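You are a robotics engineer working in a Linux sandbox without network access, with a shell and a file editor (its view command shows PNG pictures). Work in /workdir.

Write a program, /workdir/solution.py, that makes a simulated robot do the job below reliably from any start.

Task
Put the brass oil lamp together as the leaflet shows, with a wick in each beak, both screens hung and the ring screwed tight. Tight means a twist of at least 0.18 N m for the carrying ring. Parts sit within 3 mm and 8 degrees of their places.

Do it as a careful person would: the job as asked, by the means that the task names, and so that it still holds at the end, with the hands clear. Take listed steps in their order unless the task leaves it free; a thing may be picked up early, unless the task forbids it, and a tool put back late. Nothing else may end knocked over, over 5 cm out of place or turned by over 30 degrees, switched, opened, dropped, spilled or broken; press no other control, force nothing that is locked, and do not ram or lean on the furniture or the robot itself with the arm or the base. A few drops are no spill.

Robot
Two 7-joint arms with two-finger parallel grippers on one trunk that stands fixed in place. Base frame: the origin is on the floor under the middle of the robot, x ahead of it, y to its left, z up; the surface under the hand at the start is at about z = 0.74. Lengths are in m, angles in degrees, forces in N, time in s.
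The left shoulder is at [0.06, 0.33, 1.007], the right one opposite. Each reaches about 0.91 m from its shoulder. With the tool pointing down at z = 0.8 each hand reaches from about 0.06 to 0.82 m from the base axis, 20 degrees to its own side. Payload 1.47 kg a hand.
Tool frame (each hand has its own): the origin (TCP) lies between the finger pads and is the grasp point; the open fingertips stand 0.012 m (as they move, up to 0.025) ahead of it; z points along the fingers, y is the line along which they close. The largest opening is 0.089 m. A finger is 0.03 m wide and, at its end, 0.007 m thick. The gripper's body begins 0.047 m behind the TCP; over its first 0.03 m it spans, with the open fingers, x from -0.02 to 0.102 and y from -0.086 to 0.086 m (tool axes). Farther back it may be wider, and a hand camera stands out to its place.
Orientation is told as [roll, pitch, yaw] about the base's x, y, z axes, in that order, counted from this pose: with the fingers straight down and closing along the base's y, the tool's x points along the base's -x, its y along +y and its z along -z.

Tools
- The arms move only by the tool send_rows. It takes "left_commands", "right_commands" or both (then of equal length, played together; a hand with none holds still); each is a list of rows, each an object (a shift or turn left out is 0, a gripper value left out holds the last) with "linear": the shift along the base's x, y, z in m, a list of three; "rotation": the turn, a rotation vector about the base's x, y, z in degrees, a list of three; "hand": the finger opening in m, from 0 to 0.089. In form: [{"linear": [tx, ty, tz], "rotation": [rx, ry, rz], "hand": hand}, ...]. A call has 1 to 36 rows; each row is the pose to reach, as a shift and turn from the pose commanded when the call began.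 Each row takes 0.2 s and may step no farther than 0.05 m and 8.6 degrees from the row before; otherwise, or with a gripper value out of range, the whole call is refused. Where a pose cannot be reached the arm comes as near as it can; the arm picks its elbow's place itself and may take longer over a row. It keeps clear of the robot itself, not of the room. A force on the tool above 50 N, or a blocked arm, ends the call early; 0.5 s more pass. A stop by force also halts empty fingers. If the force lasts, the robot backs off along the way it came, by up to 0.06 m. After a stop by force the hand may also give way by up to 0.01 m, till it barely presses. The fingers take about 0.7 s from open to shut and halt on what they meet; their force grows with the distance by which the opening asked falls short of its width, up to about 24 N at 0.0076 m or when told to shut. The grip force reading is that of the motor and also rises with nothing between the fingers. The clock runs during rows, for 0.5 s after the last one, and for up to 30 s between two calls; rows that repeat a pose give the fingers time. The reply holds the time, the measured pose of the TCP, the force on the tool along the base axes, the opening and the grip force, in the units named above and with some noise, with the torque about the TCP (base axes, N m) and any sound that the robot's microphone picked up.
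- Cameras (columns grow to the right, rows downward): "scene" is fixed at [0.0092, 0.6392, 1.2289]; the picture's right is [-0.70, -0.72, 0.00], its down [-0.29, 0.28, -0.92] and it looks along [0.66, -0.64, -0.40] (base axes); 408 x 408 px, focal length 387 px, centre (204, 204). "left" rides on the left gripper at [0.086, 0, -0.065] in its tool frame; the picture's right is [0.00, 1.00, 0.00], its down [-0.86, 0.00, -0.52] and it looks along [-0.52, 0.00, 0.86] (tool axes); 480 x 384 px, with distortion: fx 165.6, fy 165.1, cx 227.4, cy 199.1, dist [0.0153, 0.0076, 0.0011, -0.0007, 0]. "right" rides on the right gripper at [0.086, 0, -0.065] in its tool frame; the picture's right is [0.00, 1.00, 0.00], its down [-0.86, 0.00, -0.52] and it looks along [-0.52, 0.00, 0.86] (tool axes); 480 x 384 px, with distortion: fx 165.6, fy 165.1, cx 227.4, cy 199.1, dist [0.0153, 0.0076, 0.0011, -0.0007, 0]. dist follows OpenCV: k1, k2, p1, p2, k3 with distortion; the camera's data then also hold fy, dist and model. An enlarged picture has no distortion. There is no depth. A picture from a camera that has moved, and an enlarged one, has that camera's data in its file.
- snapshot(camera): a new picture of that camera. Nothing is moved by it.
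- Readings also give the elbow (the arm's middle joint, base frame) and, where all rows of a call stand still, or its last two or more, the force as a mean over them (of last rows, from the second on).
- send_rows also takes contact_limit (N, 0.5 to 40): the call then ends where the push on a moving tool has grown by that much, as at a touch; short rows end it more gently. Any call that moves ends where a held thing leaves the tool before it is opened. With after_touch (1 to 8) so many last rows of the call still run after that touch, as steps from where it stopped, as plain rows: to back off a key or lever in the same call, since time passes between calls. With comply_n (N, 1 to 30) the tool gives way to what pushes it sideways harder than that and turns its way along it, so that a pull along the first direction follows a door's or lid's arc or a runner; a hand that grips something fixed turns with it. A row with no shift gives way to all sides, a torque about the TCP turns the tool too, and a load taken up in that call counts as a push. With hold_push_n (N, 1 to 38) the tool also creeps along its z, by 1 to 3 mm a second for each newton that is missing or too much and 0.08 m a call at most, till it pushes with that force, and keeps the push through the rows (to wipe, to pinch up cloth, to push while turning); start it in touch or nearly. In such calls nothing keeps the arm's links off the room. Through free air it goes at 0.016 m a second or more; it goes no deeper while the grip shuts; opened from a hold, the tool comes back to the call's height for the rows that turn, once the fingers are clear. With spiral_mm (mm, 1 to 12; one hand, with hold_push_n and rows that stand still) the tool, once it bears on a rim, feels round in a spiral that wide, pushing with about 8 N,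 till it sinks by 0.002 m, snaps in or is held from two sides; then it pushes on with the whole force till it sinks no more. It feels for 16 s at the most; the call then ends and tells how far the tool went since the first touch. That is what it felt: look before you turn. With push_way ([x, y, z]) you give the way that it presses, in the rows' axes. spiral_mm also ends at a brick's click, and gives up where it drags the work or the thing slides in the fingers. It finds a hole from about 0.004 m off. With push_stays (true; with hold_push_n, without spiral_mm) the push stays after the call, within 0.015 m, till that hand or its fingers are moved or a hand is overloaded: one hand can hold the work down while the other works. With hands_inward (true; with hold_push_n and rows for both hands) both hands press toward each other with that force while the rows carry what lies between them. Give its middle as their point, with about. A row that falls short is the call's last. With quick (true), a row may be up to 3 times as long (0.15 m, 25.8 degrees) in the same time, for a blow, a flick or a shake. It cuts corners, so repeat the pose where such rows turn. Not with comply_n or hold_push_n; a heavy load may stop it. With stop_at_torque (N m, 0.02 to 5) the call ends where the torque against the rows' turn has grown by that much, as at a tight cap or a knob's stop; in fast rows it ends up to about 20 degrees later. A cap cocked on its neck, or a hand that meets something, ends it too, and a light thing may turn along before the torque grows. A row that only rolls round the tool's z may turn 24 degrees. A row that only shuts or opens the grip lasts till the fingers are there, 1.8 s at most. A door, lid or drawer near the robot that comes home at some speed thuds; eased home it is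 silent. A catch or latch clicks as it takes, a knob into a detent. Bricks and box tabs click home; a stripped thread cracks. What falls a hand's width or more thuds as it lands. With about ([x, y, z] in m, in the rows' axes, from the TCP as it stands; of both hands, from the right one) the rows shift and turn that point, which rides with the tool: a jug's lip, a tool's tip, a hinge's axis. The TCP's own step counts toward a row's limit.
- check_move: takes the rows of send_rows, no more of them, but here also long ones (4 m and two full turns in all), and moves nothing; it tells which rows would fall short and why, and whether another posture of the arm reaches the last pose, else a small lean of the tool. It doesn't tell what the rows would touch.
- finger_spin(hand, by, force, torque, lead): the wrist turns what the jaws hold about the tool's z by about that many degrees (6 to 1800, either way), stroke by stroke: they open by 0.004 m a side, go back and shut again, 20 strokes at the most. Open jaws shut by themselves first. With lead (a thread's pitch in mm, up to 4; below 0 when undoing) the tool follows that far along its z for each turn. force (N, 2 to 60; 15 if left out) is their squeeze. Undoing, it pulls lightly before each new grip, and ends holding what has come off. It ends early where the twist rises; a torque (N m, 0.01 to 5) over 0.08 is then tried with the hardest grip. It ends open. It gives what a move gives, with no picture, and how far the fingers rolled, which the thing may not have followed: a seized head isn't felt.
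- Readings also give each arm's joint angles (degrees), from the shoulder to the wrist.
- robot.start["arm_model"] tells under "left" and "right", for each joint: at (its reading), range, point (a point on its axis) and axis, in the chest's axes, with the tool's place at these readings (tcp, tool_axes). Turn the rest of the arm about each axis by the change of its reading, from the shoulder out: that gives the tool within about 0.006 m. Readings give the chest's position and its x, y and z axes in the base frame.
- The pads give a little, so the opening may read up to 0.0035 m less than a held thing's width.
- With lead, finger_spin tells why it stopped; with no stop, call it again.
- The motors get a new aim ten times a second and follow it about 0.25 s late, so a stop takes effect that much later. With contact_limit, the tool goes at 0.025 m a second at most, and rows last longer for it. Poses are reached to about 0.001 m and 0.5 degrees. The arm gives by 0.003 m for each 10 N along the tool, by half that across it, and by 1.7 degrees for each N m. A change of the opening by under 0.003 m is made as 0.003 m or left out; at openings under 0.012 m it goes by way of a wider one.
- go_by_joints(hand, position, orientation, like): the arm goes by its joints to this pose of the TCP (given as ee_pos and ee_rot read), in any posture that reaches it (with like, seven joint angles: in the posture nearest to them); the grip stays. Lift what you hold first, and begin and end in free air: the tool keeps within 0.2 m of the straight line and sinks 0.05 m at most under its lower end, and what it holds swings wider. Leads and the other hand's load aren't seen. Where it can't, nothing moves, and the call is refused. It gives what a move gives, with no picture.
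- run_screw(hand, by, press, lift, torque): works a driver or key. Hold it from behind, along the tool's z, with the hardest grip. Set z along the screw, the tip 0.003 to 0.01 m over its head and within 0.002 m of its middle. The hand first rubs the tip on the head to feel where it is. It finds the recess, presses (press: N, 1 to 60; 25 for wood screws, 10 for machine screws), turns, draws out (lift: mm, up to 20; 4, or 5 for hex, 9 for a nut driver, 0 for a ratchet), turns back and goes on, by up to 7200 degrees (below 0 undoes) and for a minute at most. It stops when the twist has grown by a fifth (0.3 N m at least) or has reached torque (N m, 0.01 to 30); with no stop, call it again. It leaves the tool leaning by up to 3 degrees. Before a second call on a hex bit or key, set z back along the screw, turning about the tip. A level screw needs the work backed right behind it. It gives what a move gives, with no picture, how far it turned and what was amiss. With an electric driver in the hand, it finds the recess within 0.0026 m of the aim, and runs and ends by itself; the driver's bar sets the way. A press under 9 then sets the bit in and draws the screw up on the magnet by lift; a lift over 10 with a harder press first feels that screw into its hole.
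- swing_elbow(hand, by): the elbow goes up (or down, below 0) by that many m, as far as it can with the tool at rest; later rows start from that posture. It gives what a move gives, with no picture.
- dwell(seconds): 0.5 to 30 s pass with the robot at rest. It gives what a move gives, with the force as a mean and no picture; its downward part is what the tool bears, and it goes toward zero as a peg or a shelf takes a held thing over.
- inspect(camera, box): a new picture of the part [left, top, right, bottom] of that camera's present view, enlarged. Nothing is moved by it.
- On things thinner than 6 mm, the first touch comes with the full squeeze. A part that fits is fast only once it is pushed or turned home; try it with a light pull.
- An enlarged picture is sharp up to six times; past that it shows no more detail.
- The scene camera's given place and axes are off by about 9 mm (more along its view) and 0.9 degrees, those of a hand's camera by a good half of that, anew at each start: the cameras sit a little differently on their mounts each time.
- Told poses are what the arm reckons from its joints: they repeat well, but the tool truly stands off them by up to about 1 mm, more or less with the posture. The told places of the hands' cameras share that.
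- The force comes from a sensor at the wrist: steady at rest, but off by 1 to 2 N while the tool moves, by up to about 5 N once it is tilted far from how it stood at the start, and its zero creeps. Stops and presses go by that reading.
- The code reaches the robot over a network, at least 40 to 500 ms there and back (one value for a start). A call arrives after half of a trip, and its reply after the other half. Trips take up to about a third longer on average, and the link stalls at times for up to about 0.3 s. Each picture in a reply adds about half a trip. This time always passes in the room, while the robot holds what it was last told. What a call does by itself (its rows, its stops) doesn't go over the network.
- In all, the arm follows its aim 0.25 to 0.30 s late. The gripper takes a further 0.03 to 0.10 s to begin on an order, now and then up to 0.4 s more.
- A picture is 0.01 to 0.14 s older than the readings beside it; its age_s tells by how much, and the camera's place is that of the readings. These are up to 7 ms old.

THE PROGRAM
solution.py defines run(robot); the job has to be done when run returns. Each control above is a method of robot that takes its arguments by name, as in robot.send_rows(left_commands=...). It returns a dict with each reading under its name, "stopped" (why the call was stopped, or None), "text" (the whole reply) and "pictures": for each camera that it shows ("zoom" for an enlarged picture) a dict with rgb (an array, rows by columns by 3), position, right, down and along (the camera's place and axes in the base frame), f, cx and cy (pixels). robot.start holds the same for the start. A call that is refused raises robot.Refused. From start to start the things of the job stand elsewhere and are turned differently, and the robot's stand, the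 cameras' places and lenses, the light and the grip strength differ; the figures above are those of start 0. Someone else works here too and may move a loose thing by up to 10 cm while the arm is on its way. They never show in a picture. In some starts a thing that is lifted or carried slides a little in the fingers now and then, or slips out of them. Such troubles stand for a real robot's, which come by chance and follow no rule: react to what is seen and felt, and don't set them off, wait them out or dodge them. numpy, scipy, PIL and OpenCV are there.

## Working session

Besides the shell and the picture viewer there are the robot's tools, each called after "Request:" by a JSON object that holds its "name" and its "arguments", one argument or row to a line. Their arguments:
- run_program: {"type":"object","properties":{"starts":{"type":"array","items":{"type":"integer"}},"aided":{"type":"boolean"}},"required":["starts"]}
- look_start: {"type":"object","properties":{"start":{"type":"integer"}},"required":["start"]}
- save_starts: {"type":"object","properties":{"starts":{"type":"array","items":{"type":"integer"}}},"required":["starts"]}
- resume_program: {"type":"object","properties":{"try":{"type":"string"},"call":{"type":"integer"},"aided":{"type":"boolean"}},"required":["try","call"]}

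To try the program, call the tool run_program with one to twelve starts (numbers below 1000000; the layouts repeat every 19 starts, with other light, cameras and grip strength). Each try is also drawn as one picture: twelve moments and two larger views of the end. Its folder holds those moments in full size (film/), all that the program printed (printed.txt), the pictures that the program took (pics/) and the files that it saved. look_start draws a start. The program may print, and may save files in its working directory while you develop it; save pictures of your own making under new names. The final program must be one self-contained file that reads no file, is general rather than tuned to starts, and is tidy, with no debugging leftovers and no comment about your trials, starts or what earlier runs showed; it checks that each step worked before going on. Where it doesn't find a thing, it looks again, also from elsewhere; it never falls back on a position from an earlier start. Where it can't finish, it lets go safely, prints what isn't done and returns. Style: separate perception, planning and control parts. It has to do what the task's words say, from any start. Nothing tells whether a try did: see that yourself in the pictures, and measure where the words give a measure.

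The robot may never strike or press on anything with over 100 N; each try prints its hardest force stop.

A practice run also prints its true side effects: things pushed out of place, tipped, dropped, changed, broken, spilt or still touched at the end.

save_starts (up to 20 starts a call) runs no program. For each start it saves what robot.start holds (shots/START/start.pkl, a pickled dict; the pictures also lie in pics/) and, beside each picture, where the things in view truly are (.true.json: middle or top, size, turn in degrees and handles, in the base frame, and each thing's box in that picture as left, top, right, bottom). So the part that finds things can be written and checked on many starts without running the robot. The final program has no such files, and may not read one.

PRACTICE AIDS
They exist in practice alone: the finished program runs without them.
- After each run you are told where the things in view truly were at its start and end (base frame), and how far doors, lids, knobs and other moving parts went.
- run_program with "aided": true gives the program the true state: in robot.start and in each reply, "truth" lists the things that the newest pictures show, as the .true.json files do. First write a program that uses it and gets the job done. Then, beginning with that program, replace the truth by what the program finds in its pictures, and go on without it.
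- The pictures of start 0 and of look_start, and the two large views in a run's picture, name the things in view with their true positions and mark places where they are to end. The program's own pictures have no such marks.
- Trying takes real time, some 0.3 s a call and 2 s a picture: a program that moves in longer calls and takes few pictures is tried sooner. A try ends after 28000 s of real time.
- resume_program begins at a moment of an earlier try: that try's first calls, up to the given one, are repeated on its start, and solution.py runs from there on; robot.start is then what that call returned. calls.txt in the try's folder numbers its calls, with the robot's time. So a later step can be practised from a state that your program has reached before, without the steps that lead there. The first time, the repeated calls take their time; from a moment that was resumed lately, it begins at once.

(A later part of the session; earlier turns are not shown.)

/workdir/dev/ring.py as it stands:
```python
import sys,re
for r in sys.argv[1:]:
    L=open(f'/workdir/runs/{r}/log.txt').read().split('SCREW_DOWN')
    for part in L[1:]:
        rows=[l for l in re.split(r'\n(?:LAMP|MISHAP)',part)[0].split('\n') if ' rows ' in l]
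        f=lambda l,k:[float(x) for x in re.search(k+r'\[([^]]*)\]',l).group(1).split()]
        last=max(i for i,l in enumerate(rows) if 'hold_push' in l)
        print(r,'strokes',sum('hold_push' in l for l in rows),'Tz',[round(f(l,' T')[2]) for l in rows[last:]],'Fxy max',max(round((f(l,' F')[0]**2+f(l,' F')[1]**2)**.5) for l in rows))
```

Request:
{"name": "run_program", "arguments": {
  "starts": [70,74,76,82,85,86,87,88,90,91,93,80],
  "aided": true
}}

```text
start 70: the program ran to its end; ended at 940 s after 442 calls; force stops 0; side effects: none; picture: runs/034_start70/film.png
truly, at the start (base frame, m): lamp foot middle [0.728, -0.033, 0.844], turned 2.0 degrees; lamp baluster middle [0.46, 0.252, 0.759], turned 131.0 degrees; drip dish middle [0.581, 0.141, 0.75], turned -20.0 degrees; brass bead middle [0.419, 0.026, 0.75], turned 141.0 degrees; oil font middle [0.562, 0.368, 0.755], turned -115.0 degrees; wick holder middle [0.699, -0.162, 0.757], turned 161.0 degrees; wick holder middle [0.489, -0.008, 0.757], turned 73.0 degrees; wick holder middle [0.526, -0.101, 0.757], turned 39.0 degrees; wick holder middle [0.476, -0.157, 0.757], turned -149.0 degrees; domed cover middle [0.432, 0.168, 0.753], turned 20.0 degrees; screen arm middle [0.461, -0.497, 0.751], turned 172.0 degrees; lamp screen middle [0.542, -0.033, 0.746], turned -51.0 degrees; lamp screen middle [0.703, -0.447, 0.758], turned -61.0 degrees; carrying ring middle [0.735, -0.229, 0.748], turned 72.0 degrees; wick stand middle [0.422, -0.3, 0.753], turned -90.0 degrees; screen rest middle [0.637, -0.25, 0.772], turned -90.0 degrees
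truly, at the end (base frame, m): lamp foot middle [0.426, 0.146, 0.844], turned -1.0 degrees; lamp baluster middle [0.427, 0.146, 0.799], turned 113.0 degrees; drip dish middle [0.426, 0.146, 0.828], turned -166.0 degrees; brass bead middle [0.427, 0.147, 0.848], turned -75.0 degrees; oil font middle [0.426, 0.146, 0.873], turned -127.0 degrees; wick holder middle [0.456, 0.186, 0.893], turned -159.0 degrees; wick holder middle [0.465, 0.116, 0.893], turned 82.0 degrees; wick holder middle [0.396, 0.107, 0.893], turned 67.0 degrees; wick holder middle [0.386, 0.176, 0.893], turned -122.0 degrees; domed cover middle [0.427, 0.146, 0.901], turned 12.0 degrees; screen arm middle [0.426, 0.146, 0.925], turned 142.0 degrees; lamp screen middle [0.488, 0.098, 0.916], turned -38.0 degrees; lamp screen middle [0.365, 0.195, 0.916], turned 142.0 degrees; carrying ring middle [0.426, 0.146, 0.965], turned -87.0 degrees; wick stand middle [0.422, -0.3, 0.753], turned -90.0 degrees
The lamp is put together.

start 74: the program ran to its end; ended at 1042 s after 491 calls; force stops 0; side effects: none; picture: runs/034_start74/film.png
truly, at the start (base frame, m): lamp foot middle [0.705, -0.173, 0.844], turned -59.0 degrees; lamp baluster middle [0.415, 0.179, 0.759], turned 129.0 degrees; drip dish middle [0.633, 0.062, 0.75], turned -10.0 degrees; brass bead middle [0.502, 0.275, 0.75], turned -178.0 degrees; oil font middle [0.465, 0.057, 0.755], turned -64.0 degrees; wick holder middle [0.437, -0.35, 0.759], turned -23.0 degrees; wick holder middle [0.502, -0.491, 0.757], turned 179.0 degrees; wick holder middle [0.368, -0.108, 0.757], turned -59.0 degrees; wick holder middle [0.461, -0.146, 0.757], turned -38.0 degrees; domed cover middle [0.578, 0.212, 0.753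], turned 122.0 degrees; screen arm middle [0.668, -0.598, 0.751], turned -19.0 degrees; lamp screen middle [0.723, -0.417, 0.758], turned 71.0 degrees; lamp screen middle [0.626, -0.489, 0.746], turned 31.0 degrees; carrying ring middle [0.519, -0.274, 0.748], turned 129.0 degrees; wick stand middle [0.418, -0.365, 0.753], turned -82.0 degrees; screen rest middle [0.637, -0.35, 0.772], turned -90.0 degrees
truly, at the end (base frame, m): lamp foot middle [0.477, 0.009, 0.844], turned -65.0 degrees; lamp baluster middle [0.477, 0.01, 0.799], turned 25.0 degrees; drip dish middle [0.477, 0.009, 0.828], turned 51.0 degrees; brass bead middle [0.476, 0.01, 0.848], turned 75.0 degrees; oil font middle [0.476, 0.01, 0.873], turned -51.0 degrees; wick holder middle [0.508, -0.029, 0.893], turned 97.0 degrees; wick holder middle [0.515, 0.041, 0.893], turned -128.0 degrees; wick holder middle [0.445, 0.049, 0.893], turned -43.0 degrees; wick holder middle [0.438, -0.022, 0.893], turned -28.0 degrees; domed cover middle [0.477, 0.009, 0.901], turned 102.0 degrees; screen arm middle [0.476, 0.01, 0.925], turned 128.0 degrees; lamp screen middle [0.428, 0.071, 0.916], turned 128.0 degrees; lamp screen middle [0.525, -0.052, 0.916], turned -52.0 degrees; carrying ring middle [0.477, 0.009, 0.965], turned 81.0 degrees; wick stand middle [0.417, -0.367, 0.753], turned -82.0 degrees
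The lamp is put together.

start 76: the program ran to its end; ended at 976 s after 469 calls; force stops 0; side effects: none; picture: runs/034_start76/film.png
truly, at the start (base frame, m): lamp foot middle [0.744, -0.048, 0.844], turned -88.0 degrees; lamp baluster middle [0.87, 0.082, 0.759], turned 124.0 degrees; drip dish middle [0.667, 0.102, 0.75], turned -98.0 degrees; brass bead middle [0.64, -0.112, 0.75], turned 13.0 degrees; oil font middle [0.484, 0.035, 0.755], turned 56.0 degrees; wick holder middle [0.618, -0.514, 0.757], turned -165.0 degrees; wick holder middle [0.728, -0.139, 0.757], turned -88.0 degrees; wick holder middle [0.444, -0.466, 0.747], turned 17.0 degrees; wick holder middle [0.761, -0.381, 0.757], turned -130.0 degrees; domed cover middle [0.618, 0.414, 0.753], turned -74.0 degrees; screen arm middle [0.661, -0.472, 0.751], turned 175.0 degrees; lamp screen middle [0.555, -0.11, 0.746], turned 170.0 degrees; lamp screen middle [0.541, -0.205, 0.746], turned 154.0 degrees; carrying ring middle [0.601, -0.318, 0.748], turned 21.0 degrees; wick stand middle [0.46, -0.34, 0.753], turned -99.0 degrees; screen rest middle [0.687, -0.3, 0.772], turned -90.0 degrees
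truly, at the end (base frame, m): lamp foot middle [0.476, 0.012, 0.844], turned -95.0 degrees; lamp baluster middle [0.477, 0.012, 0.799], turned -143.0 degrees; drip dish middle [0.477, 0.013, 0.828], turned -42.0 degrees; brass bead middle [0.477, 0.012, 0.848], turned 80.0 degrees; oil font middle [0.476, 0.013, 0.873], turned 128.0 degrees; wick holder middle [0.446, 0.052, 0.893], turned -27.0 degrees; wick holder middle [0.515, 0.043, 0.893], turned -67.0 degrees; wick holder middle [0.507, -0.026, 0.893], turned 143.0 degrees; wick holder middle [0.437, -0.018, 0.893], turned -90.0 degrees; domed cover middle [0.476, 0.013, 0.901], turned -114.0 degrees; screen arm middle [0.477, 0.012, 0.925], turned -52.0 degrees; lamp screen middle [0.525, -0.049, 0.916], turned -52.0 degrees; lamp screen middle [0.428, 0.073, 0.916], turned 128.0 degrees; carrying ring middle [0.476, 0.012, 0.965], turned -98.0 degrees; wick stand middle [0.46, -0.34, 0.753], turned -99.0 degrees
Trying again: the hand met something over the oil font.
The lamp is put together.

start 82: the program ran to its end; ended at 909 s after 415 calls; force stops 0; side effects: none; picture: runs/034_start82/film.png
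truly, at the start (base frame, m): lamp foot middle [0.566, -0.114, 0.844], turned 144.0 degrees; lamp baluster middle [0.597, 0.03, 0.759], turned 35.0 degrees; drip dish middle [0.756, -0.015, 0.75], turned -171.0 degrees; brass bead middle [0.435, 0.003, 0.75], turned 138.0 degrees; oil font middle [0.416, 0.215, 0.755], turned 113.0 degrees; wick holder middle [0.498, -0.587, 0.757], turned 179.0 degrees; wick holder middle [0.546, -0.493, 0.757], turned -54.0 degrees; wick holder middle [0.38, -0.561, 0.757], turned -38.0 degrees; wick holder middle [0.515, -0.241, 0.757], turned 145.0 degrees; domed cover middle [0.629, 0.152, 0.753], turned 59.0 degrees; screen arm middle [0.41, -0.13, 0.751], turned 64.0 degrees; lamp screen middle [0.417, -0.282, 0.748], turned -45.0 degrees; lamp screen middle [0.576, -0.252, 0.746], turned 86.0 degrees; carrying ring middle [0.393, -0.257, 0.748], turned -102.0 degrees; wick stand middle [0.372, -0.401, 0.753], turned -90.0 degrees; screen rest middle [0.587, -0.35, 0.772], turned -90.0 degrees
truly, at the end (base frame, m): lamp foot middle [0.378, -0.093, 0.844], turned 136.0 degrees; lamp baluster middle [0.378, -0.092, 0.799], turned -54.0 degrees; drip dish middle [0.378, -0.092, 0.828], turned 88.0 degrees; brass bead middle [0.378, -0.093, 0.848], turned 141.0 degrees; oil font middle [0.378, -0.093, 0.873], turned 124.0 degrees; wick holder middle [0.419, -0.066, 0.893], turned -120.0 degrees; wick holder middle [0.406, -0.135, 0.893], turned -40.0 degrees; wick holder middle [0.35, -0.053, 0.893], turned 113.0 degrees; wick holder middle [0.337, -0.121, 0.893], turned 167.0 degrees; domed cover middle [0.378, -0.093, 0.901], turned 20.0 degrees; screen arm middle [0.378, -0.093, 0.925], turned 125.0 degrees; lamp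 screen middle [0.422, -0.157, 0.916], turned -55.0 degrees; lamp screen middle [0.334, -0.028, 0.916], turned 125.0 degrees; carrying ring middle [0.378, -0.093, 0.965], turned -113.0 degrees; wick stand middle [0.372, -0.401, 0.753], turned -90.0 degrees
The lamp is put together.

start 85: the program ran to its end; ended at 745 s after 403 calls; force stops 0; side effects: none; picture: runs/034_start85/film.png
truly, at the start (base frame, m): lamp foot middle [0.451, -0.079, 0.844], turned -31.0 degrees; lamp baluster middle [0.351, 0.138, 0.759], turned 35.0 degrees; drip dish middle [0.748, -0.094, 0.75], turned -134.0 degrees; brass bead middle [0.371, 0.035, 0.75], turned -91.0 degrees; oil font middle [0.546, 0.298, 0.755], turned -90.0 degrees; wick holder middle [0.407, -0.258, 0.757], turned -74.0 degrees; wick holder middle [0.382, -0.211, 0.757], turned 137.0 degrees; wick holder middle [0.618, -0.192, 0.757], turned -86.0 degrees; wick holder middle [0.523, -0.424, 0.757], turned -51.0 degrees; domed cover middle [0.597, 0.011, 0.753], turned -111.0 degrees; screen arm middle [0.523, -0.29, 0.751], turned 93.0 degrees; lamp screen middle [0.651, -0.248, 0.759], turned 171.0 degrees; lamp screen middle [0.462, -0.56, 0.746], turned 102.0 degrees; carrying ring middle [0.563, -0.52, 0.748], turned 106.0 degrees; wick stand middle [0.372, -0.4, 0.753], turned -90.0 degrees; screen rest middle [0.6, -0.295, 0.772], turned -99.0 degrees
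truly, at the end (base frame, m): lamp foot middle [0.45, -0.079, 0.844], turned -31.0 degrees; lamp baluster middle [0.45, -0.08, 0.799], turned 40.0 degrees; drip dish middle [0.45, -0.08, 0.828], turned -49.0 degrees; brass bead middle [0.45, -0.08, 0.848], turned 129.0 degrees; oil font middle [0.45, -0.08, 0.873], turned -58.0 degrees; wick holder middle [0.424, -0.038, 0.893], turned -65.0 degrees; wick holder middle [0.476, -0.123, 0.893], turned 153.0 degrees; wick holder middle [0.492, -0.053, 0.893], turned 4.0 degrees; wick holder middle [0.408, -0.106, 0.893], turned -12.0 degrees; domed cover middle [0.45, -0.08, 0.901], turned -107.0 degrees; screen arm middle [0.45, -0.08, 0.925], turned 123.0 degrees; lamp screen middle [0.408, -0.014, 0.916], turned 123.0 degrees; lamp screen middle [0.492, -0.146, 0.916], turned -57.0 degrees; carrying ring middle [0.45, -0.079, 0.965], turned -107.0 degrees; wick stand middle [0.372, -0.4, 0.753], turned -90.0 degrees
The lamp is put together.

start 86: the program ran to its end; ended at 1265 s after 557 calls; force stops 0; side effects: none; picture: runs/034_start86/film.png
truly, at the start (base frame, m): lamp foot middle [0.596, -0.062, 0.844], turned 157.0 degrees; lamp baluster middle [0.404, 0.116, 0.759], turned 78.0 degrees; drip dish middle [0.572, 0.171, 0.75], turned 173.0 degrees; brass bead middle [0.31, 0.247, 0.75], turned -112.0 degrees; oil font middle [0.398, 0.376, 0.755], turned 103.0 degrees; wick holder middle [0.286, -0.074, 0.757], turned -61.0 degrees; wick holder middle [0.326, -0.047, 0.757], turned -3.0 degrees; wick holder middle [0.441, -0.473, 0.757], turned -10.0 degrees; wick holder middle [0.327, -0.083, 0.757], turned -23.0 degrees; domed cover middle [0.441, -0.019, 0.753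], turned 36.0 degrees; screen arm middle [0.583, -0.44, 0.751], turned -163.0 degrees; lamp screen middle [0.479, -0.281, 0.746], turned 135.0 degrees; lamp screen middle [0.409, -0.2, 0.758], turned -85.0 degrees; carrying ring middle [0.624, -0.193, 0.748], turned 72.0 degrees; screen rest middle [0.537, -0.25, 0.772], turned -90.0 degrees; wick stand middle [0.322, -0.3, 0.753], turned -90.0 degrees
truly, at the end (base frame, m): lamp foot middle [0.48, -0.001, 0.844], turned 168.0 degrees; lamp baluster middle [0.479, -0.001, 0.799], turned -9.0 degrees; drip dish middle [0.48, 0.0, 0.828], turned 120.0 degrees; brass bead middle [0.48, -0.001, 0.848], turned -115.0 degrees; oil font middle [0.48, -0.001, 0.873], turned 128.0 degrees; wick holder middle [0.511, -0.04, 0.893], turned -46.0 degrees; wick holder middle [0.449, 0.038, 0.893], turned 37.0 degrees; wick holder middle [0.441, -0.032, 0.893], turned 44.0 degrees; wick holder middle [0.519, 0.03, 0.893], turned 63.0 degrees; domed cover middle [0.48, -0.001, 0.901], turned 35.0 degrees; screen arm middle [0.48, -0.001, 0.925], turned 128.0 degrees; lamp screen middle [0.432, 0.061, 0.916], turned 128.0 degrees; lamp screen middle [0.528, -0.062, 0.916], turned -52.0 degrees; carrying ring middle [0.48, -0.001, 0.965], turned -102.0 degrees; wick stand middle [0.322, -0.3, 0.753], turned -90.0 degrees; screen rest middle [0.537, -0.251, 0.772], turned -90.0 degrees
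Trying again: the drip dish slipped out of the fingers.
Trying again: the carrying ring slipped out of the fingers.
The lamp is put together.

start 87: the program ran to its end; ended at 783 s after 420 calls; force stops 0; side effects: none; picture: runs/034_start87/film.png
truly, at the start (base frame, m): lamp foot middle [0.605, 0.08, 0.844], turned -7.0 degrees; lamp baluster middle [0.461, -0.09, 0.759], turned -54.0 degrees; drip dish middle [0.689, 0.305, 0.75], turned 35.0 degrees; brass bead middle [0.499, 0.19, 0.75], turned 11.0 degrees; oil font middle [0.487, 0.322, 0.755], turned 144.0 degrees; wick holder middle [0.42, -0.224, 0.757], turned 165.0 degrees; wick holder middle [0.445, -0.464, 0.757], turned -7.0 degrees; wick holder middle [0.359, -0.482, 0.757], turned -96.0 degrees; wick holder middle [0.402, -0.459, 0.757], turned -153.0 degrees; domed cover middle [0.77, -0.05, 0.753], turned 96.0 degrees; screen arm middle [0.625, -0.394, 0.751], turned -119.0 degrees; lamp screen middle [0.523, -0.242, 0.758], turned 18.0 degrees; lamp screen middle [0.511, -0.167, 0.746], turned -149.0 degrees; carrying ring middle [0.684, -0.12, 0.748], turned -83.0 degrees; wick stand middle [0.422, -0.35, 0.753], turned -90.0 degrees; screen rest middle [0.567, -0.227, 0.772], turned -72.0 degrees
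truly, at the end (base frame, m): lamp foot middle [0.421, 0.022, 0.844], turned -1.0 degrees; lamp baluster middle [0.421, 0.023, 0.799], turned 4.0 degrees; drip dish middle [0.421, 0.022, 0.828], turned -23.0 degrees; brass bead middle [0.421, 0.022, 0.848], turned 50.0 degrees; oil font middle [0.421, 0.022, 0.873], turned 132.0 degrees; wick holder middle [0.454, -0.016, 0.893], turned -166.0 degrees; wick holder middle [0.384, -0.012, 0.893], turned 113.0 degrees; wick holder middle [0.458, 0.054, 0.893], turned -24.0 degrees; wick holder middle [0.388, 0.059, 0.893], turned 69.0 degrees; domed cover middle [0.421, 0.022, 0.901], turned 66.0 degrees; screen arm middle [0.421, 0.022, 0.925], turned -49.0 degrees; lamp screen middle [0.37, 0.081, 0.916], turned 131.0 degrees; lamp screen middle [0.471, -0.037, 0.916], turned -49.0 degrees; carrying ring middle [0.421, 0.022, 0.965], turned -106.0 degrees; wick stand middle [0.422, -0.35, 0.753], turned -90.0 degrees
The lamp is put together.

start 88: the program ran to its end; ended at 861 s after 424 calls; force stops 0; side effects: none; picture: runs/034_start88/film.png
truly, at the start (base frame, m): lamp foot middle [0.493, -0.077, 0.844], turned -91.0 degrees; lamp baluster middle [0.45, 0.216, 0.759], turned 60.0 degrees; drip dish middle [0.482, 0.096, 0.75], turned 166.0 degrees; brass bead middle [0.613, 0.235, 0.75], turned -65.0 degrees; oil font middle [0.395, 0.385, 0.755], turned 101.0 degrees; wick holder middle [0.401, -0.255, 0.757], turned -169.0 degrees; wick holder middle [0.44, -0.196, 0.757], turned -136.0 degrees; wick holder middle [0.399, -0.143, 0.757], turned -46.0 degrees; wick holder middle [0.28, -0.447, 0.757], turned -64.0 degrees; domed cover middle [0.339, -0.056, 0.753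], turned 158.0 degrees; screen arm middle [0.6, -0.203, 0.751], turned 97.0 degrees; lamp screen middle [0.29, -0.106, 0.746], turned 170.0 degrees; lamp screen middle [0.452, -0.27, 0.749], turned -135.0 degrees; carrying ring middle [0.546, -0.536, 0.748], turned 8.0 degrees; wick stand middle [0.322, -0.35, 0.753], turned -90.0 degrees; screen rest middle [0.511, -0.323, 0.772], turned -105.0 degrees
truly, at the end (base frame, m): lamp foot middle [0.489, -0.043, 0.844], turned -93.0 degrees; lamp baluster middle [0.489, -0.043, 0.799], turned 102.0 degrees; drip dish middle [0.489, -0.043, 0.828], turned -170.0 degrees; brass bead middle [0.489, -0.042, 0.848], turned -155.0 degrees; oil font middle [0.49, -0.042, 0.873], turned 125.0 degrees; wick holder middle [0.461, -0.002, 0.893], turned 167.0 degrees; wick holder middle [0.531, -0.014, 0.893], turned -115.0 degrees; wick holder middle [0.519, -0.083, 0.893], turned -34.0 degrees; wick holder middle [0.449, -0.071, 0.893], turned 100.0 degrees; domed cover middle [0.489, -0.042, 0.901], turned -163.0 degrees; screen arm middle [0.489, -0.042, 0.925], turned -55.0 degrees; lamp screen middle [0.534, -0.107, 0.916], turned -55.0 degrees; lamp screen middle [0.445, 0.022, 0.916], turned 125.0 degrees; carrying ring middle [0.489, -0.043, 0.965], turned -101.0 degrees; wick stand middle [0.322, -0.35, 0.753], turned -90.0 degrees; screen rest middle [0.511, -0.323, 0.772], turned -105.0 degrees
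The lamp is put together.

start 90: the program ran to its end; ended at 974 s after 469 calls; force stops 0; side effects: none; picture: runs/034_start90/film.png
truly, at the start (base frame, m): lamp foot middle [0.563, -0.077, 0.844], turned -89.0 degrees; lamp baluster middle [0.564, 0.228, 0.759], turned -88.0 degrees; drip dish middle [0.588, 0.112, 0.75], turned -117.0 degrees; brass bead middle [0.472, 0.054, 0.75], turned -7.0 degrees; oil font middle [0.624, 0.372, 0.755], turned 165.0 degrees; wick holder middle [0.625, -0.206, 0.757], turned -105.0 degrees; wick holder middle [0.751, -0.212, 0.757], turned 138.0 degrees; wick holder middle [0.423, -0.272, 0.757], turned -41.0 degrees; wick holder middle [0.415, -0.05, 0.757], turned 9.0 degrees; domed cover middle [0.865, 0.108, 0.753], turned -63.0 degrees; screen arm middle [0.594, -0.326, 0.751], turned 79.0 degrees; lamp screen middle [0.743, -0.28, 0.746], turned 56.0 degrees; lamp screen middle [0.726, -0.341, 0.756], turned 91.0 degrees; carrying ring middle [0.712, -0.482, 0.748], turned 145.0 degrees; wick stand middle [0.472, -0.3, 0.753], turned -90.0 degrees; screen rest middle [0.687, -0.25, 0.772], turned -90.0 degrees
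truly, at the end (base frame, m): lamp foot middle [0.516, -0.02, 0.844], turned -96.0 degrees; lamp baluster middle [0.516, -0.021, 0.799], turned 162.0 degrees; drip dish middle [0.516, -0.02, 0.828], turned 177.0 degrees; brass bead middle [0.515, -0.02, 0.848], turned -149.0 degrees; oil font middle [0.516, -0.02, 0.873], turned 123.0 degrees; wick holder middle [0.474, -0.048, 0.893], turned -68.0 degrees; wick holder middle [0.557, 0.007, 0.893], turned 172.0 degrees; wick holder middle [0.543, -0.062, 0.893], turned -86.0 degrees; wick holder middle [0.489, 0.022, 0.893], turned -129.0 degrees; domed cover middle [0.516, -0.02, 0.901], turned -7.0 degrees; screen arm middle [0.515, -0.02, 0.925], turned 123.0 degrees; lamp screen middle [0.558, -0.085, 0.916], turned -57.0 degrees; lamp screen middle [0.473, 0.046, 0.916], turned 123.0 degrees; carrying ring middle [0.516, -0.02, 0.965], turned -106.0 degrees; wick stand middle [0.472, -0.3, 0.753], turned -90.0 degrees
Trying again: the screen is not where it was.
The lamp is put together.

start 91: the program ran to its end; ended at 1002 s after 448 calls; force stops 0; side effects: none; picture: runs/034_start91/film.png
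truly, at the start (base frame, m): lamp foot middle [0.347, -0.14, 0.844], turned -110.0 degrees; lamp baluster middle [0.32, 0.007, 0.759], turned 18.0 degrees; drip dish middle [0.633, 0.019, 0.75], turned 71.0 degrees; brass bead middle [0.467, -0.16, 0.75], turned -25.0 degrees; oil font middle [0.419, 0.176, 0.755], turned 1.0 degrees; wick holder middle [0.482, -0.043, 0.757], turned 112.0 degrees; wick holder middle [0.447, -0.37, 0.757], turned 155.0 degrees; wick holder middle [0.273, -0.265, 0.757], turned -16.0 degrees; wick holder middle [0.469, -0.217, 0.757], turned 18.0 degrees; domed cover middle [0.407, 0.013, 0.753], turned -7.0 degrees; screen arm middle [0.386, -0.358, 0.751], turned -85.0 degrees; lamp screen middle [0.513, -0.525, 0.746], turned 178.0 degrees; lamp screen middle [0.591, -0.117, 0.758], turned 6.0 degrees; carrying ring middle [0.589, -0.446, 0.748], turned -122.0 degrees; wick stand middle [0.322, -0.35, 0.753], turned -90.0 degrees; screen rest middle [0.537, -0.3, 0.772], turned -90.0 degrees
truly, at the end (base frame, m): lamp foot middle [0.348, -0.14, 0.844], turned -110.0 degrees; lamp baluster middle [0.348, -0.14, 0.799], turned 12.0 degrees; drip dish middle [0.348, -0.139, 0.828], turned -179.0 degrees; brass bead middle [0.348, -0.14, 0.848], turned -64.0 degrees; oil font middle [0.348, -0.14, 0.873], turned -56.0 degrees; wick holder middle [0.321, -0.098, 0.893], turned 105.0 degrees; wick holder middle [0.39, -0.112, 0.893], turned -158.0 degrees; wick holder middle [0.307, -0.168, 0.893], turned 136.0 degrees; wick holder middle [0.377, -0.181, 0.893], turned 9.0 degrees; domed cover middle [0.348, -0.14, 0.901], turned -21.0 degrees; screen arm middle [0.348, -0.139, 0.925], turned -56.0 degrees; lamp screen middle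 [0.391, -0.204, 0.916], turned -56.0 degrees; lamp screen middle [0.304, -0.075, 0.916], turned 124.0 degrees; carrying ring middle [0.348, -0.14, 0.965], turned -123.0 degrees; wick stand middle [0.322, -0.35, 0.753], turned -90.0 degrees; screen rest middle [0.537, -0.3, 0.772], turned -90.0 degrees
Trying again: the drip dish is not where it was.
The lamp is put together.

start 93: the program ran to its end; ended at 1143 s after 596 calls; force stops 0; side effects: none; picture: runs/034_start93/film.png
truly, at the start (base frame, m): lamp foot middle [0.705, -0.174, 0.844], turned -59.0 degrees; lamp baluster middle [0.415, 0.179, 0.759], turned 129.0 degrees; drip dish middle [0.633, 0.062, 0.75], turned -10.0 degrees; brass bead middle [0.502, 0.274, 0.75], turned -178.0 degrees; oil font middle [0.465, 0.057, 0.755], turned -64.0 degrees; wick holder middle [0.437, -0.35, 0.759], turned -23.0 degrees; wick holder middle [0.502, -0.491, 0.757], turned 179.0 degrees; wick holder middle [0.368, -0.108, 0.757], turned -59.0 degrees; wick holder middle [0.461, -0.146, 0.757], turned -38.0 degrees; domed cover middle [0.578, 0.212, 0.753], turned 122.0 degrees; screen arm middle [0.668, -0.598, 0.751], turned -19.0 degrees; lamp screen middle [0.723, -0.417, 0.758], turned 71.0 degrees; lamp screen middle [0.626, -0.49, 0.746], turned 31.0 degrees; carrying ring middle [0.519, -0.274, 0.748], turned 129.0 degrees; wick stand middle [0.418, -0.365, 0.753], turned -82.0 degrees; screen rest middle [0.637, -0.35, 0.772], turned -90.0 degrees
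truly, at the end (base frame, m): lamp foot middle [0.475, 0.009, 0.844], turned -65.0 degrees; lamp baluster middle [0.475, 0.008, 0.799], turned 62.0 degrees; drip dish middle [0.475, 0.008, 0.828], turned 48.0 degrees; brass bead middle [0.475, 0.009, 0.848], turned 122.0 degrees; oil font middle [0.475, 0.009, 0.873], turned 41.0 degrees; wick holder middle [0.508, -0.029, 0.893], turned -36.0 degrees; wick holder middle [0.438, -0.024, 0.893], turned -125.0 degrees; wick holder middle [0.442, 0.046, 0.893], turned -37.0 degrees; wick holder middle [0.512, 0.042, 0.893], turned -30.0 degrees; domed cover middle [0.475, 0.008, 0.901], turned 99.0 degrees; screen arm middle [0.475, 0.009, 0.925], turned -49.0 degrees; lamp screen middle [0.423, 0.068, 0.916], turned 131.0 degrees; lamp screen middle [0.526, -0.05, 0.916], turned -49.0 degrees; carrying ring middle [0.475, 0.009, 0.965], turned -99.0 degrees; wick stand middle [0.418, -0.365, 0.753], turned -82.0 degrees
Trying again: the oil font is not where it was.
The lamp is put together.

start 80: the program ran to its end; ended at 993 s after 463 calls; force stops 0; side effects: none; picture: runs/034_start80/film.png
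truly, at the start (base frame, m): lamp foot middle [0.598, -0.041, 0.844], turned -8.0 degrees; lamp baluster middle [0.628, 0.317, 0.759], turned -166.0 degrees; drip dish middle [0.53, 0.141, 0.75], turned -109.0 degrees; brass bead middle [0.703, 0.319, 0.75], turned 139.0 degrees; oil font middle [0.477, 0.369, 0.755], turned 53.0 degrees; wick holder middle [0.535, -0.207, 0.747], turned 101.0 degrees; wick holder middle [0.427, 0.017, 0.757], turned -37.0 degrees; wick holder middle [0.562, -0.255, 0.757], turned 162.0 degrees; wick holder middle [0.57, -0.314, 0.757], turned 168.0 degrees; domed cover middle [0.762, 0.155, 0.753], turned -156.0 degrees; screen arm middle [0.501, -0.499, 0.751], turned -107.0 degrees; lamp screen middle [0.653, -0.179, 0.76], turned 97.0 degrees; lamp screen middle [0.512, -0.173, 0.746], turned 93.0 degrees; carrying ring middle [0.588, -0.39, 0.748], turned -163.0 degrees; wick stand middle [0.422, -0.3, 0.753], turned -90.0 degrees; screen rest middle [0.637, -0.251, 0.772], turned -97.0 degrees
truly, at the end (base frame, m): lamp foot middle [0.424, -0.002, 0.844], turned -5.0 degrees; lamp baluster middle [0.424, -0.001, 0.799], turned -117.0 degrees; drip dish middle [0.424, -0.001, 0.828], turned -12.0 degrees; brass bead middle [0.425, -0.002, 0.848], turned -120.0 degrees; oil font middle [0.424, -0.001, 0.873], turned 40.0 degrees; wick holder middle [0.456, -0.04, 0.893], turned 130.0 degrees; wick holder middle [0.386, -0.033, 0.893], turned -38.0 degrees; wick holder middle [0.393, 0.038, 0.893], turned -82.0 degrees; wick holder middle [0.462, 0.03, 0.893], turned -155.0 degrees; domed cover middle [0.425, -0.002, 0.901], turned -125.0 degrees; screen arm middle [0.425, -0.002, 0.925], turned 130.0 degrees; lamp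 screen middle [0.375, 0.058, 0.916], turned 130.0 degrees; lamp screen middle [0.474, -0.062, 0.916], turned -50.0 degrees; carrying ring middle [0.424, -0.002, 0.965], turned -102.0 degrees; wick stand middle [0.422, -0.3, 0.753], turned -90.0 degrees
The lamp is put together.
```

View /workdir/runs/034_start93/film.png

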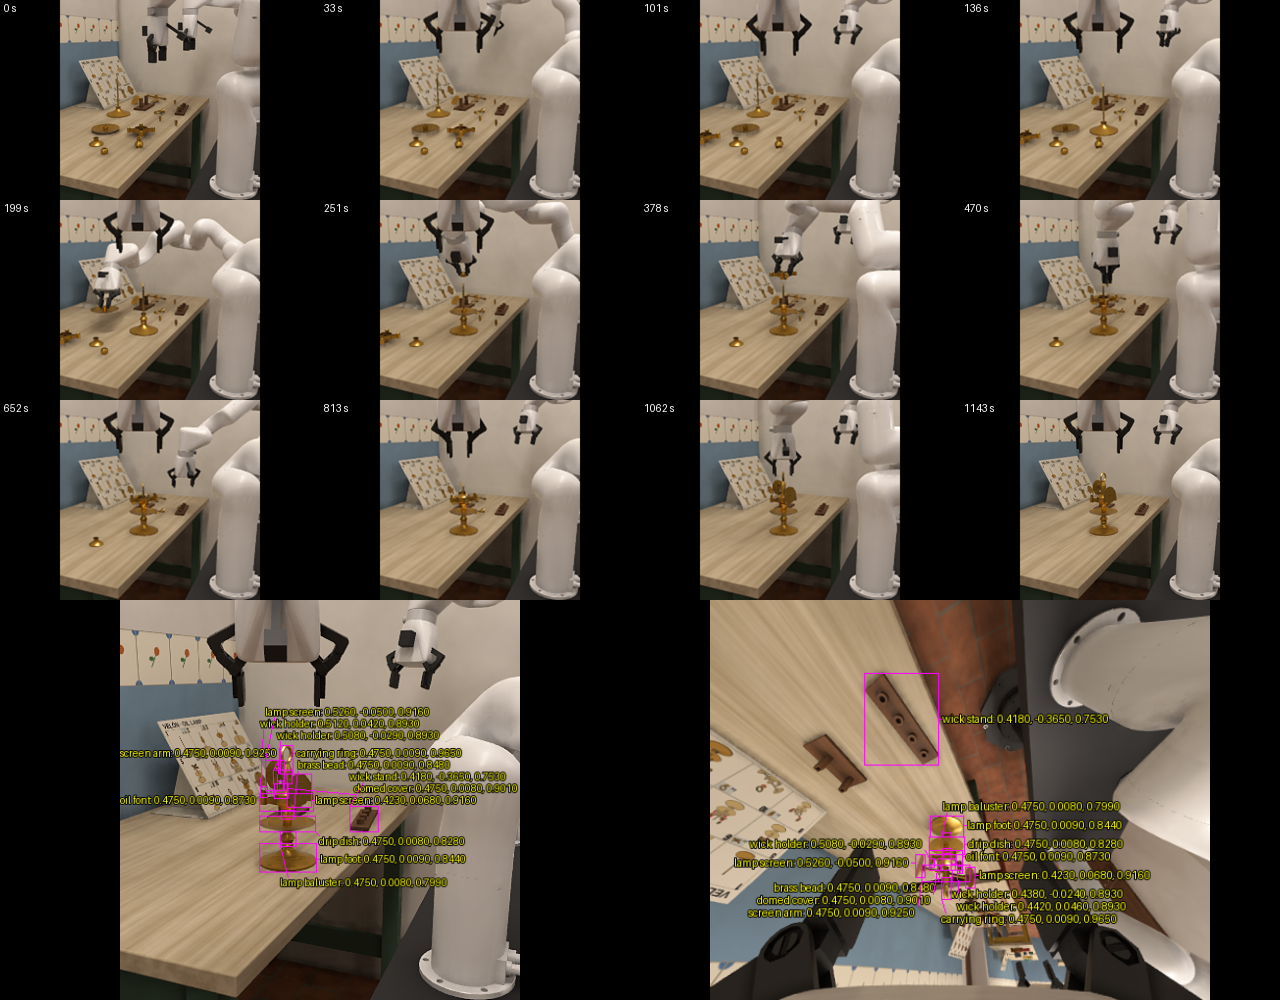

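```bash
cd /workdir; ls runs/034_start93; python3 dev/ring.py $(cd runs; ls -d 034_*) 2>&1 | cut -c1-160; grep -h "^END" runs/034_*/log.txt | tr '\n' ';'; echo; for r in 74 93; do grep -n "^NUDGE\|^REST\|rivals\|^PLAN_CL\|^STOCK" runs/034_start$r/log.txt | cut -c1-220; done; df -h /workdir | tail -1
```

```text
calls.txt
film
film.png
log.pkl
log.txt
pics
printed.txt
solution.py
034_start70 strokes 8 Tz [12, -1, 1, 12, 16, 19, 21, 26, 30, -1, -1] Fxy max 4
034_start74 strokes 8 Tz [11, 0, 1, 13, 17, 19, 24, 25, 31, 0, -1] Fxy max 5
034_start76 strokes 8 Tz [-9, -1, 0, 14, 17, 20, 19, 27, 30, 0, 0] Fxy max 4
034_start80 strokes 8 Tz [-11, -1, 2, 14, 17, 20, 20, 29, 32, -1, -1] Fxy max 6
034_start82 strokes 8 Tz [-11, 0, -1, 12, 18, 20, 24, 24, 31, 0, 0] Fxy max 5
034_start85 strokes 8 Tz [4, 1, 0, 14, 18, 20, 24, 27, 34, 1, 1] Fxy max 5
034_start86 strokes 8 Tz [-9, 0, 2, 13, 14, 20, 18, 21, 28, 33, 0, 0] Fxy max 5
034_start87 strokes 8 Tz [-11, 0, 0, 14, 14, 19, 22, 24, 28, 35, 0, 0] Fxy max 6
034_start88 strokes 8 Tz [-16, -4, -5, 9, 9, 12, 18, 21, 24, -3, -5] Fxy max 6
034_start90 strokes 8 Tz [3, 0, 0, 12, 18, 18, 22, 26, 28, 35, -1, -1] Fxy max 5
034_start91 strokes 8 Tz [-13, -2, -1, 9, 11, 17, 18, 25, 25, 32, -1, -1] Fxy max 5
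034_start93 strokes 8 Tz [9, -3, 1, 10, 10, 17, 19, 27, 27, -4, -4] Fxy max 6
END cpu 91 calls 442;END cpu 101 calls 491;END cpu 79 calls 469;END cpu 103 calls 463;END cpu 79 calls 415;END cpu 81 calls 403;END cpu 179 calls 557;END cpu 89 calls 420;END cpu 94 calls 424;END cpu 108 calls 469;END cpu 100 calls 448;END cpu 123 calls 596;
38:STOCK missing []
312:REST#41 wick holder n4 [ 435.5 -349.8  759. ] t98 m0.67 [([0.437, -0.35, 0.759], 97)]
313:   rivals [(False, np.float64(0.67), 98), (True, np.float64(0.66), 97)]
314:PLAN_CLEARING 
315:NUDGE <right grip [] cost 3.1 at [ 470.4 -380.9  872.9] z[-0.7  0.  -0.7]> 
362:REST#48 wick holder n4 [ 437.1 -366.3  758.9] t98 m0.64 [([0.438, -0.366, 0.759], 97)]
363:   rivals [(False, np.float64(0.64), 98), (True, np.float64(0.64), 98)]
364:STOCK missing [] holder[ 437.1 -366.3  758.9]t98
38:STOCK missing []
224:REST#33 oil font n2 [794.9 273.5 754.9] t0 m0.91 [([0.795, 0.274, 0.755], 0)]
225:   rivals [(False, np.float64(0.91), 0), (True, np.float64(0.96), 0)]
226:STOCK missing [] font[794.9 273.5 755. ]t0
368:REST#54 wick holder n4 [ 436.1 -350.5  759.6] t98 m0.66 [([0.437, -0.35, 0.759], 97)]
369:   rivals [(False, np.float64(0.66), 98), (True, np.float64(0.66), 98)]
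370:PLAN_CLEARING 
371:NUDGE <right grip [] cost 3.1 at [ 471.1 -381.5  873.6] z[-0.7  0.  -0.7]> 
419:REST#61 wick holder n4 [ 435.1 -357.   759.9] t98 m0.63 [([0.436, -0.357, 0.759], 97)]
420:   rivals [(False, np.float64(0.63), 98), (True, np.float64(0.67), 98)]
421:STOCK missing [] holder[ 435.1 -357.   759.9]t98
434:REST#62 wick holder n4 [ 435.1 -357.   759.4] t98 m0.66 [([0.436, -0.357, 0.759], 97)]
435:   rivals [(False, np.float64(0.66), 98), (True, np.float64(0.67), 98)]
436:PLAN_CLEARING 
437:NUDGE <right grip [] cost 2.7 at [ 474.5 -374.   873.4] z[ 0.   0.7 -0.7]> 
483:REST#69 wick holder n4 [ 478.5 -302.5  747.3] t97 m0.90 [([0.48, -0.302, 0.747], 97)]
484:   rivals [(False, np.float64(0.9), 97), (True, np.float64(0.9), 97)]
485:STOCK missing [] holder[ 478.5 -302.5  747. ]t97
/dev/vda        252G  8.7G   73G  11% /
```

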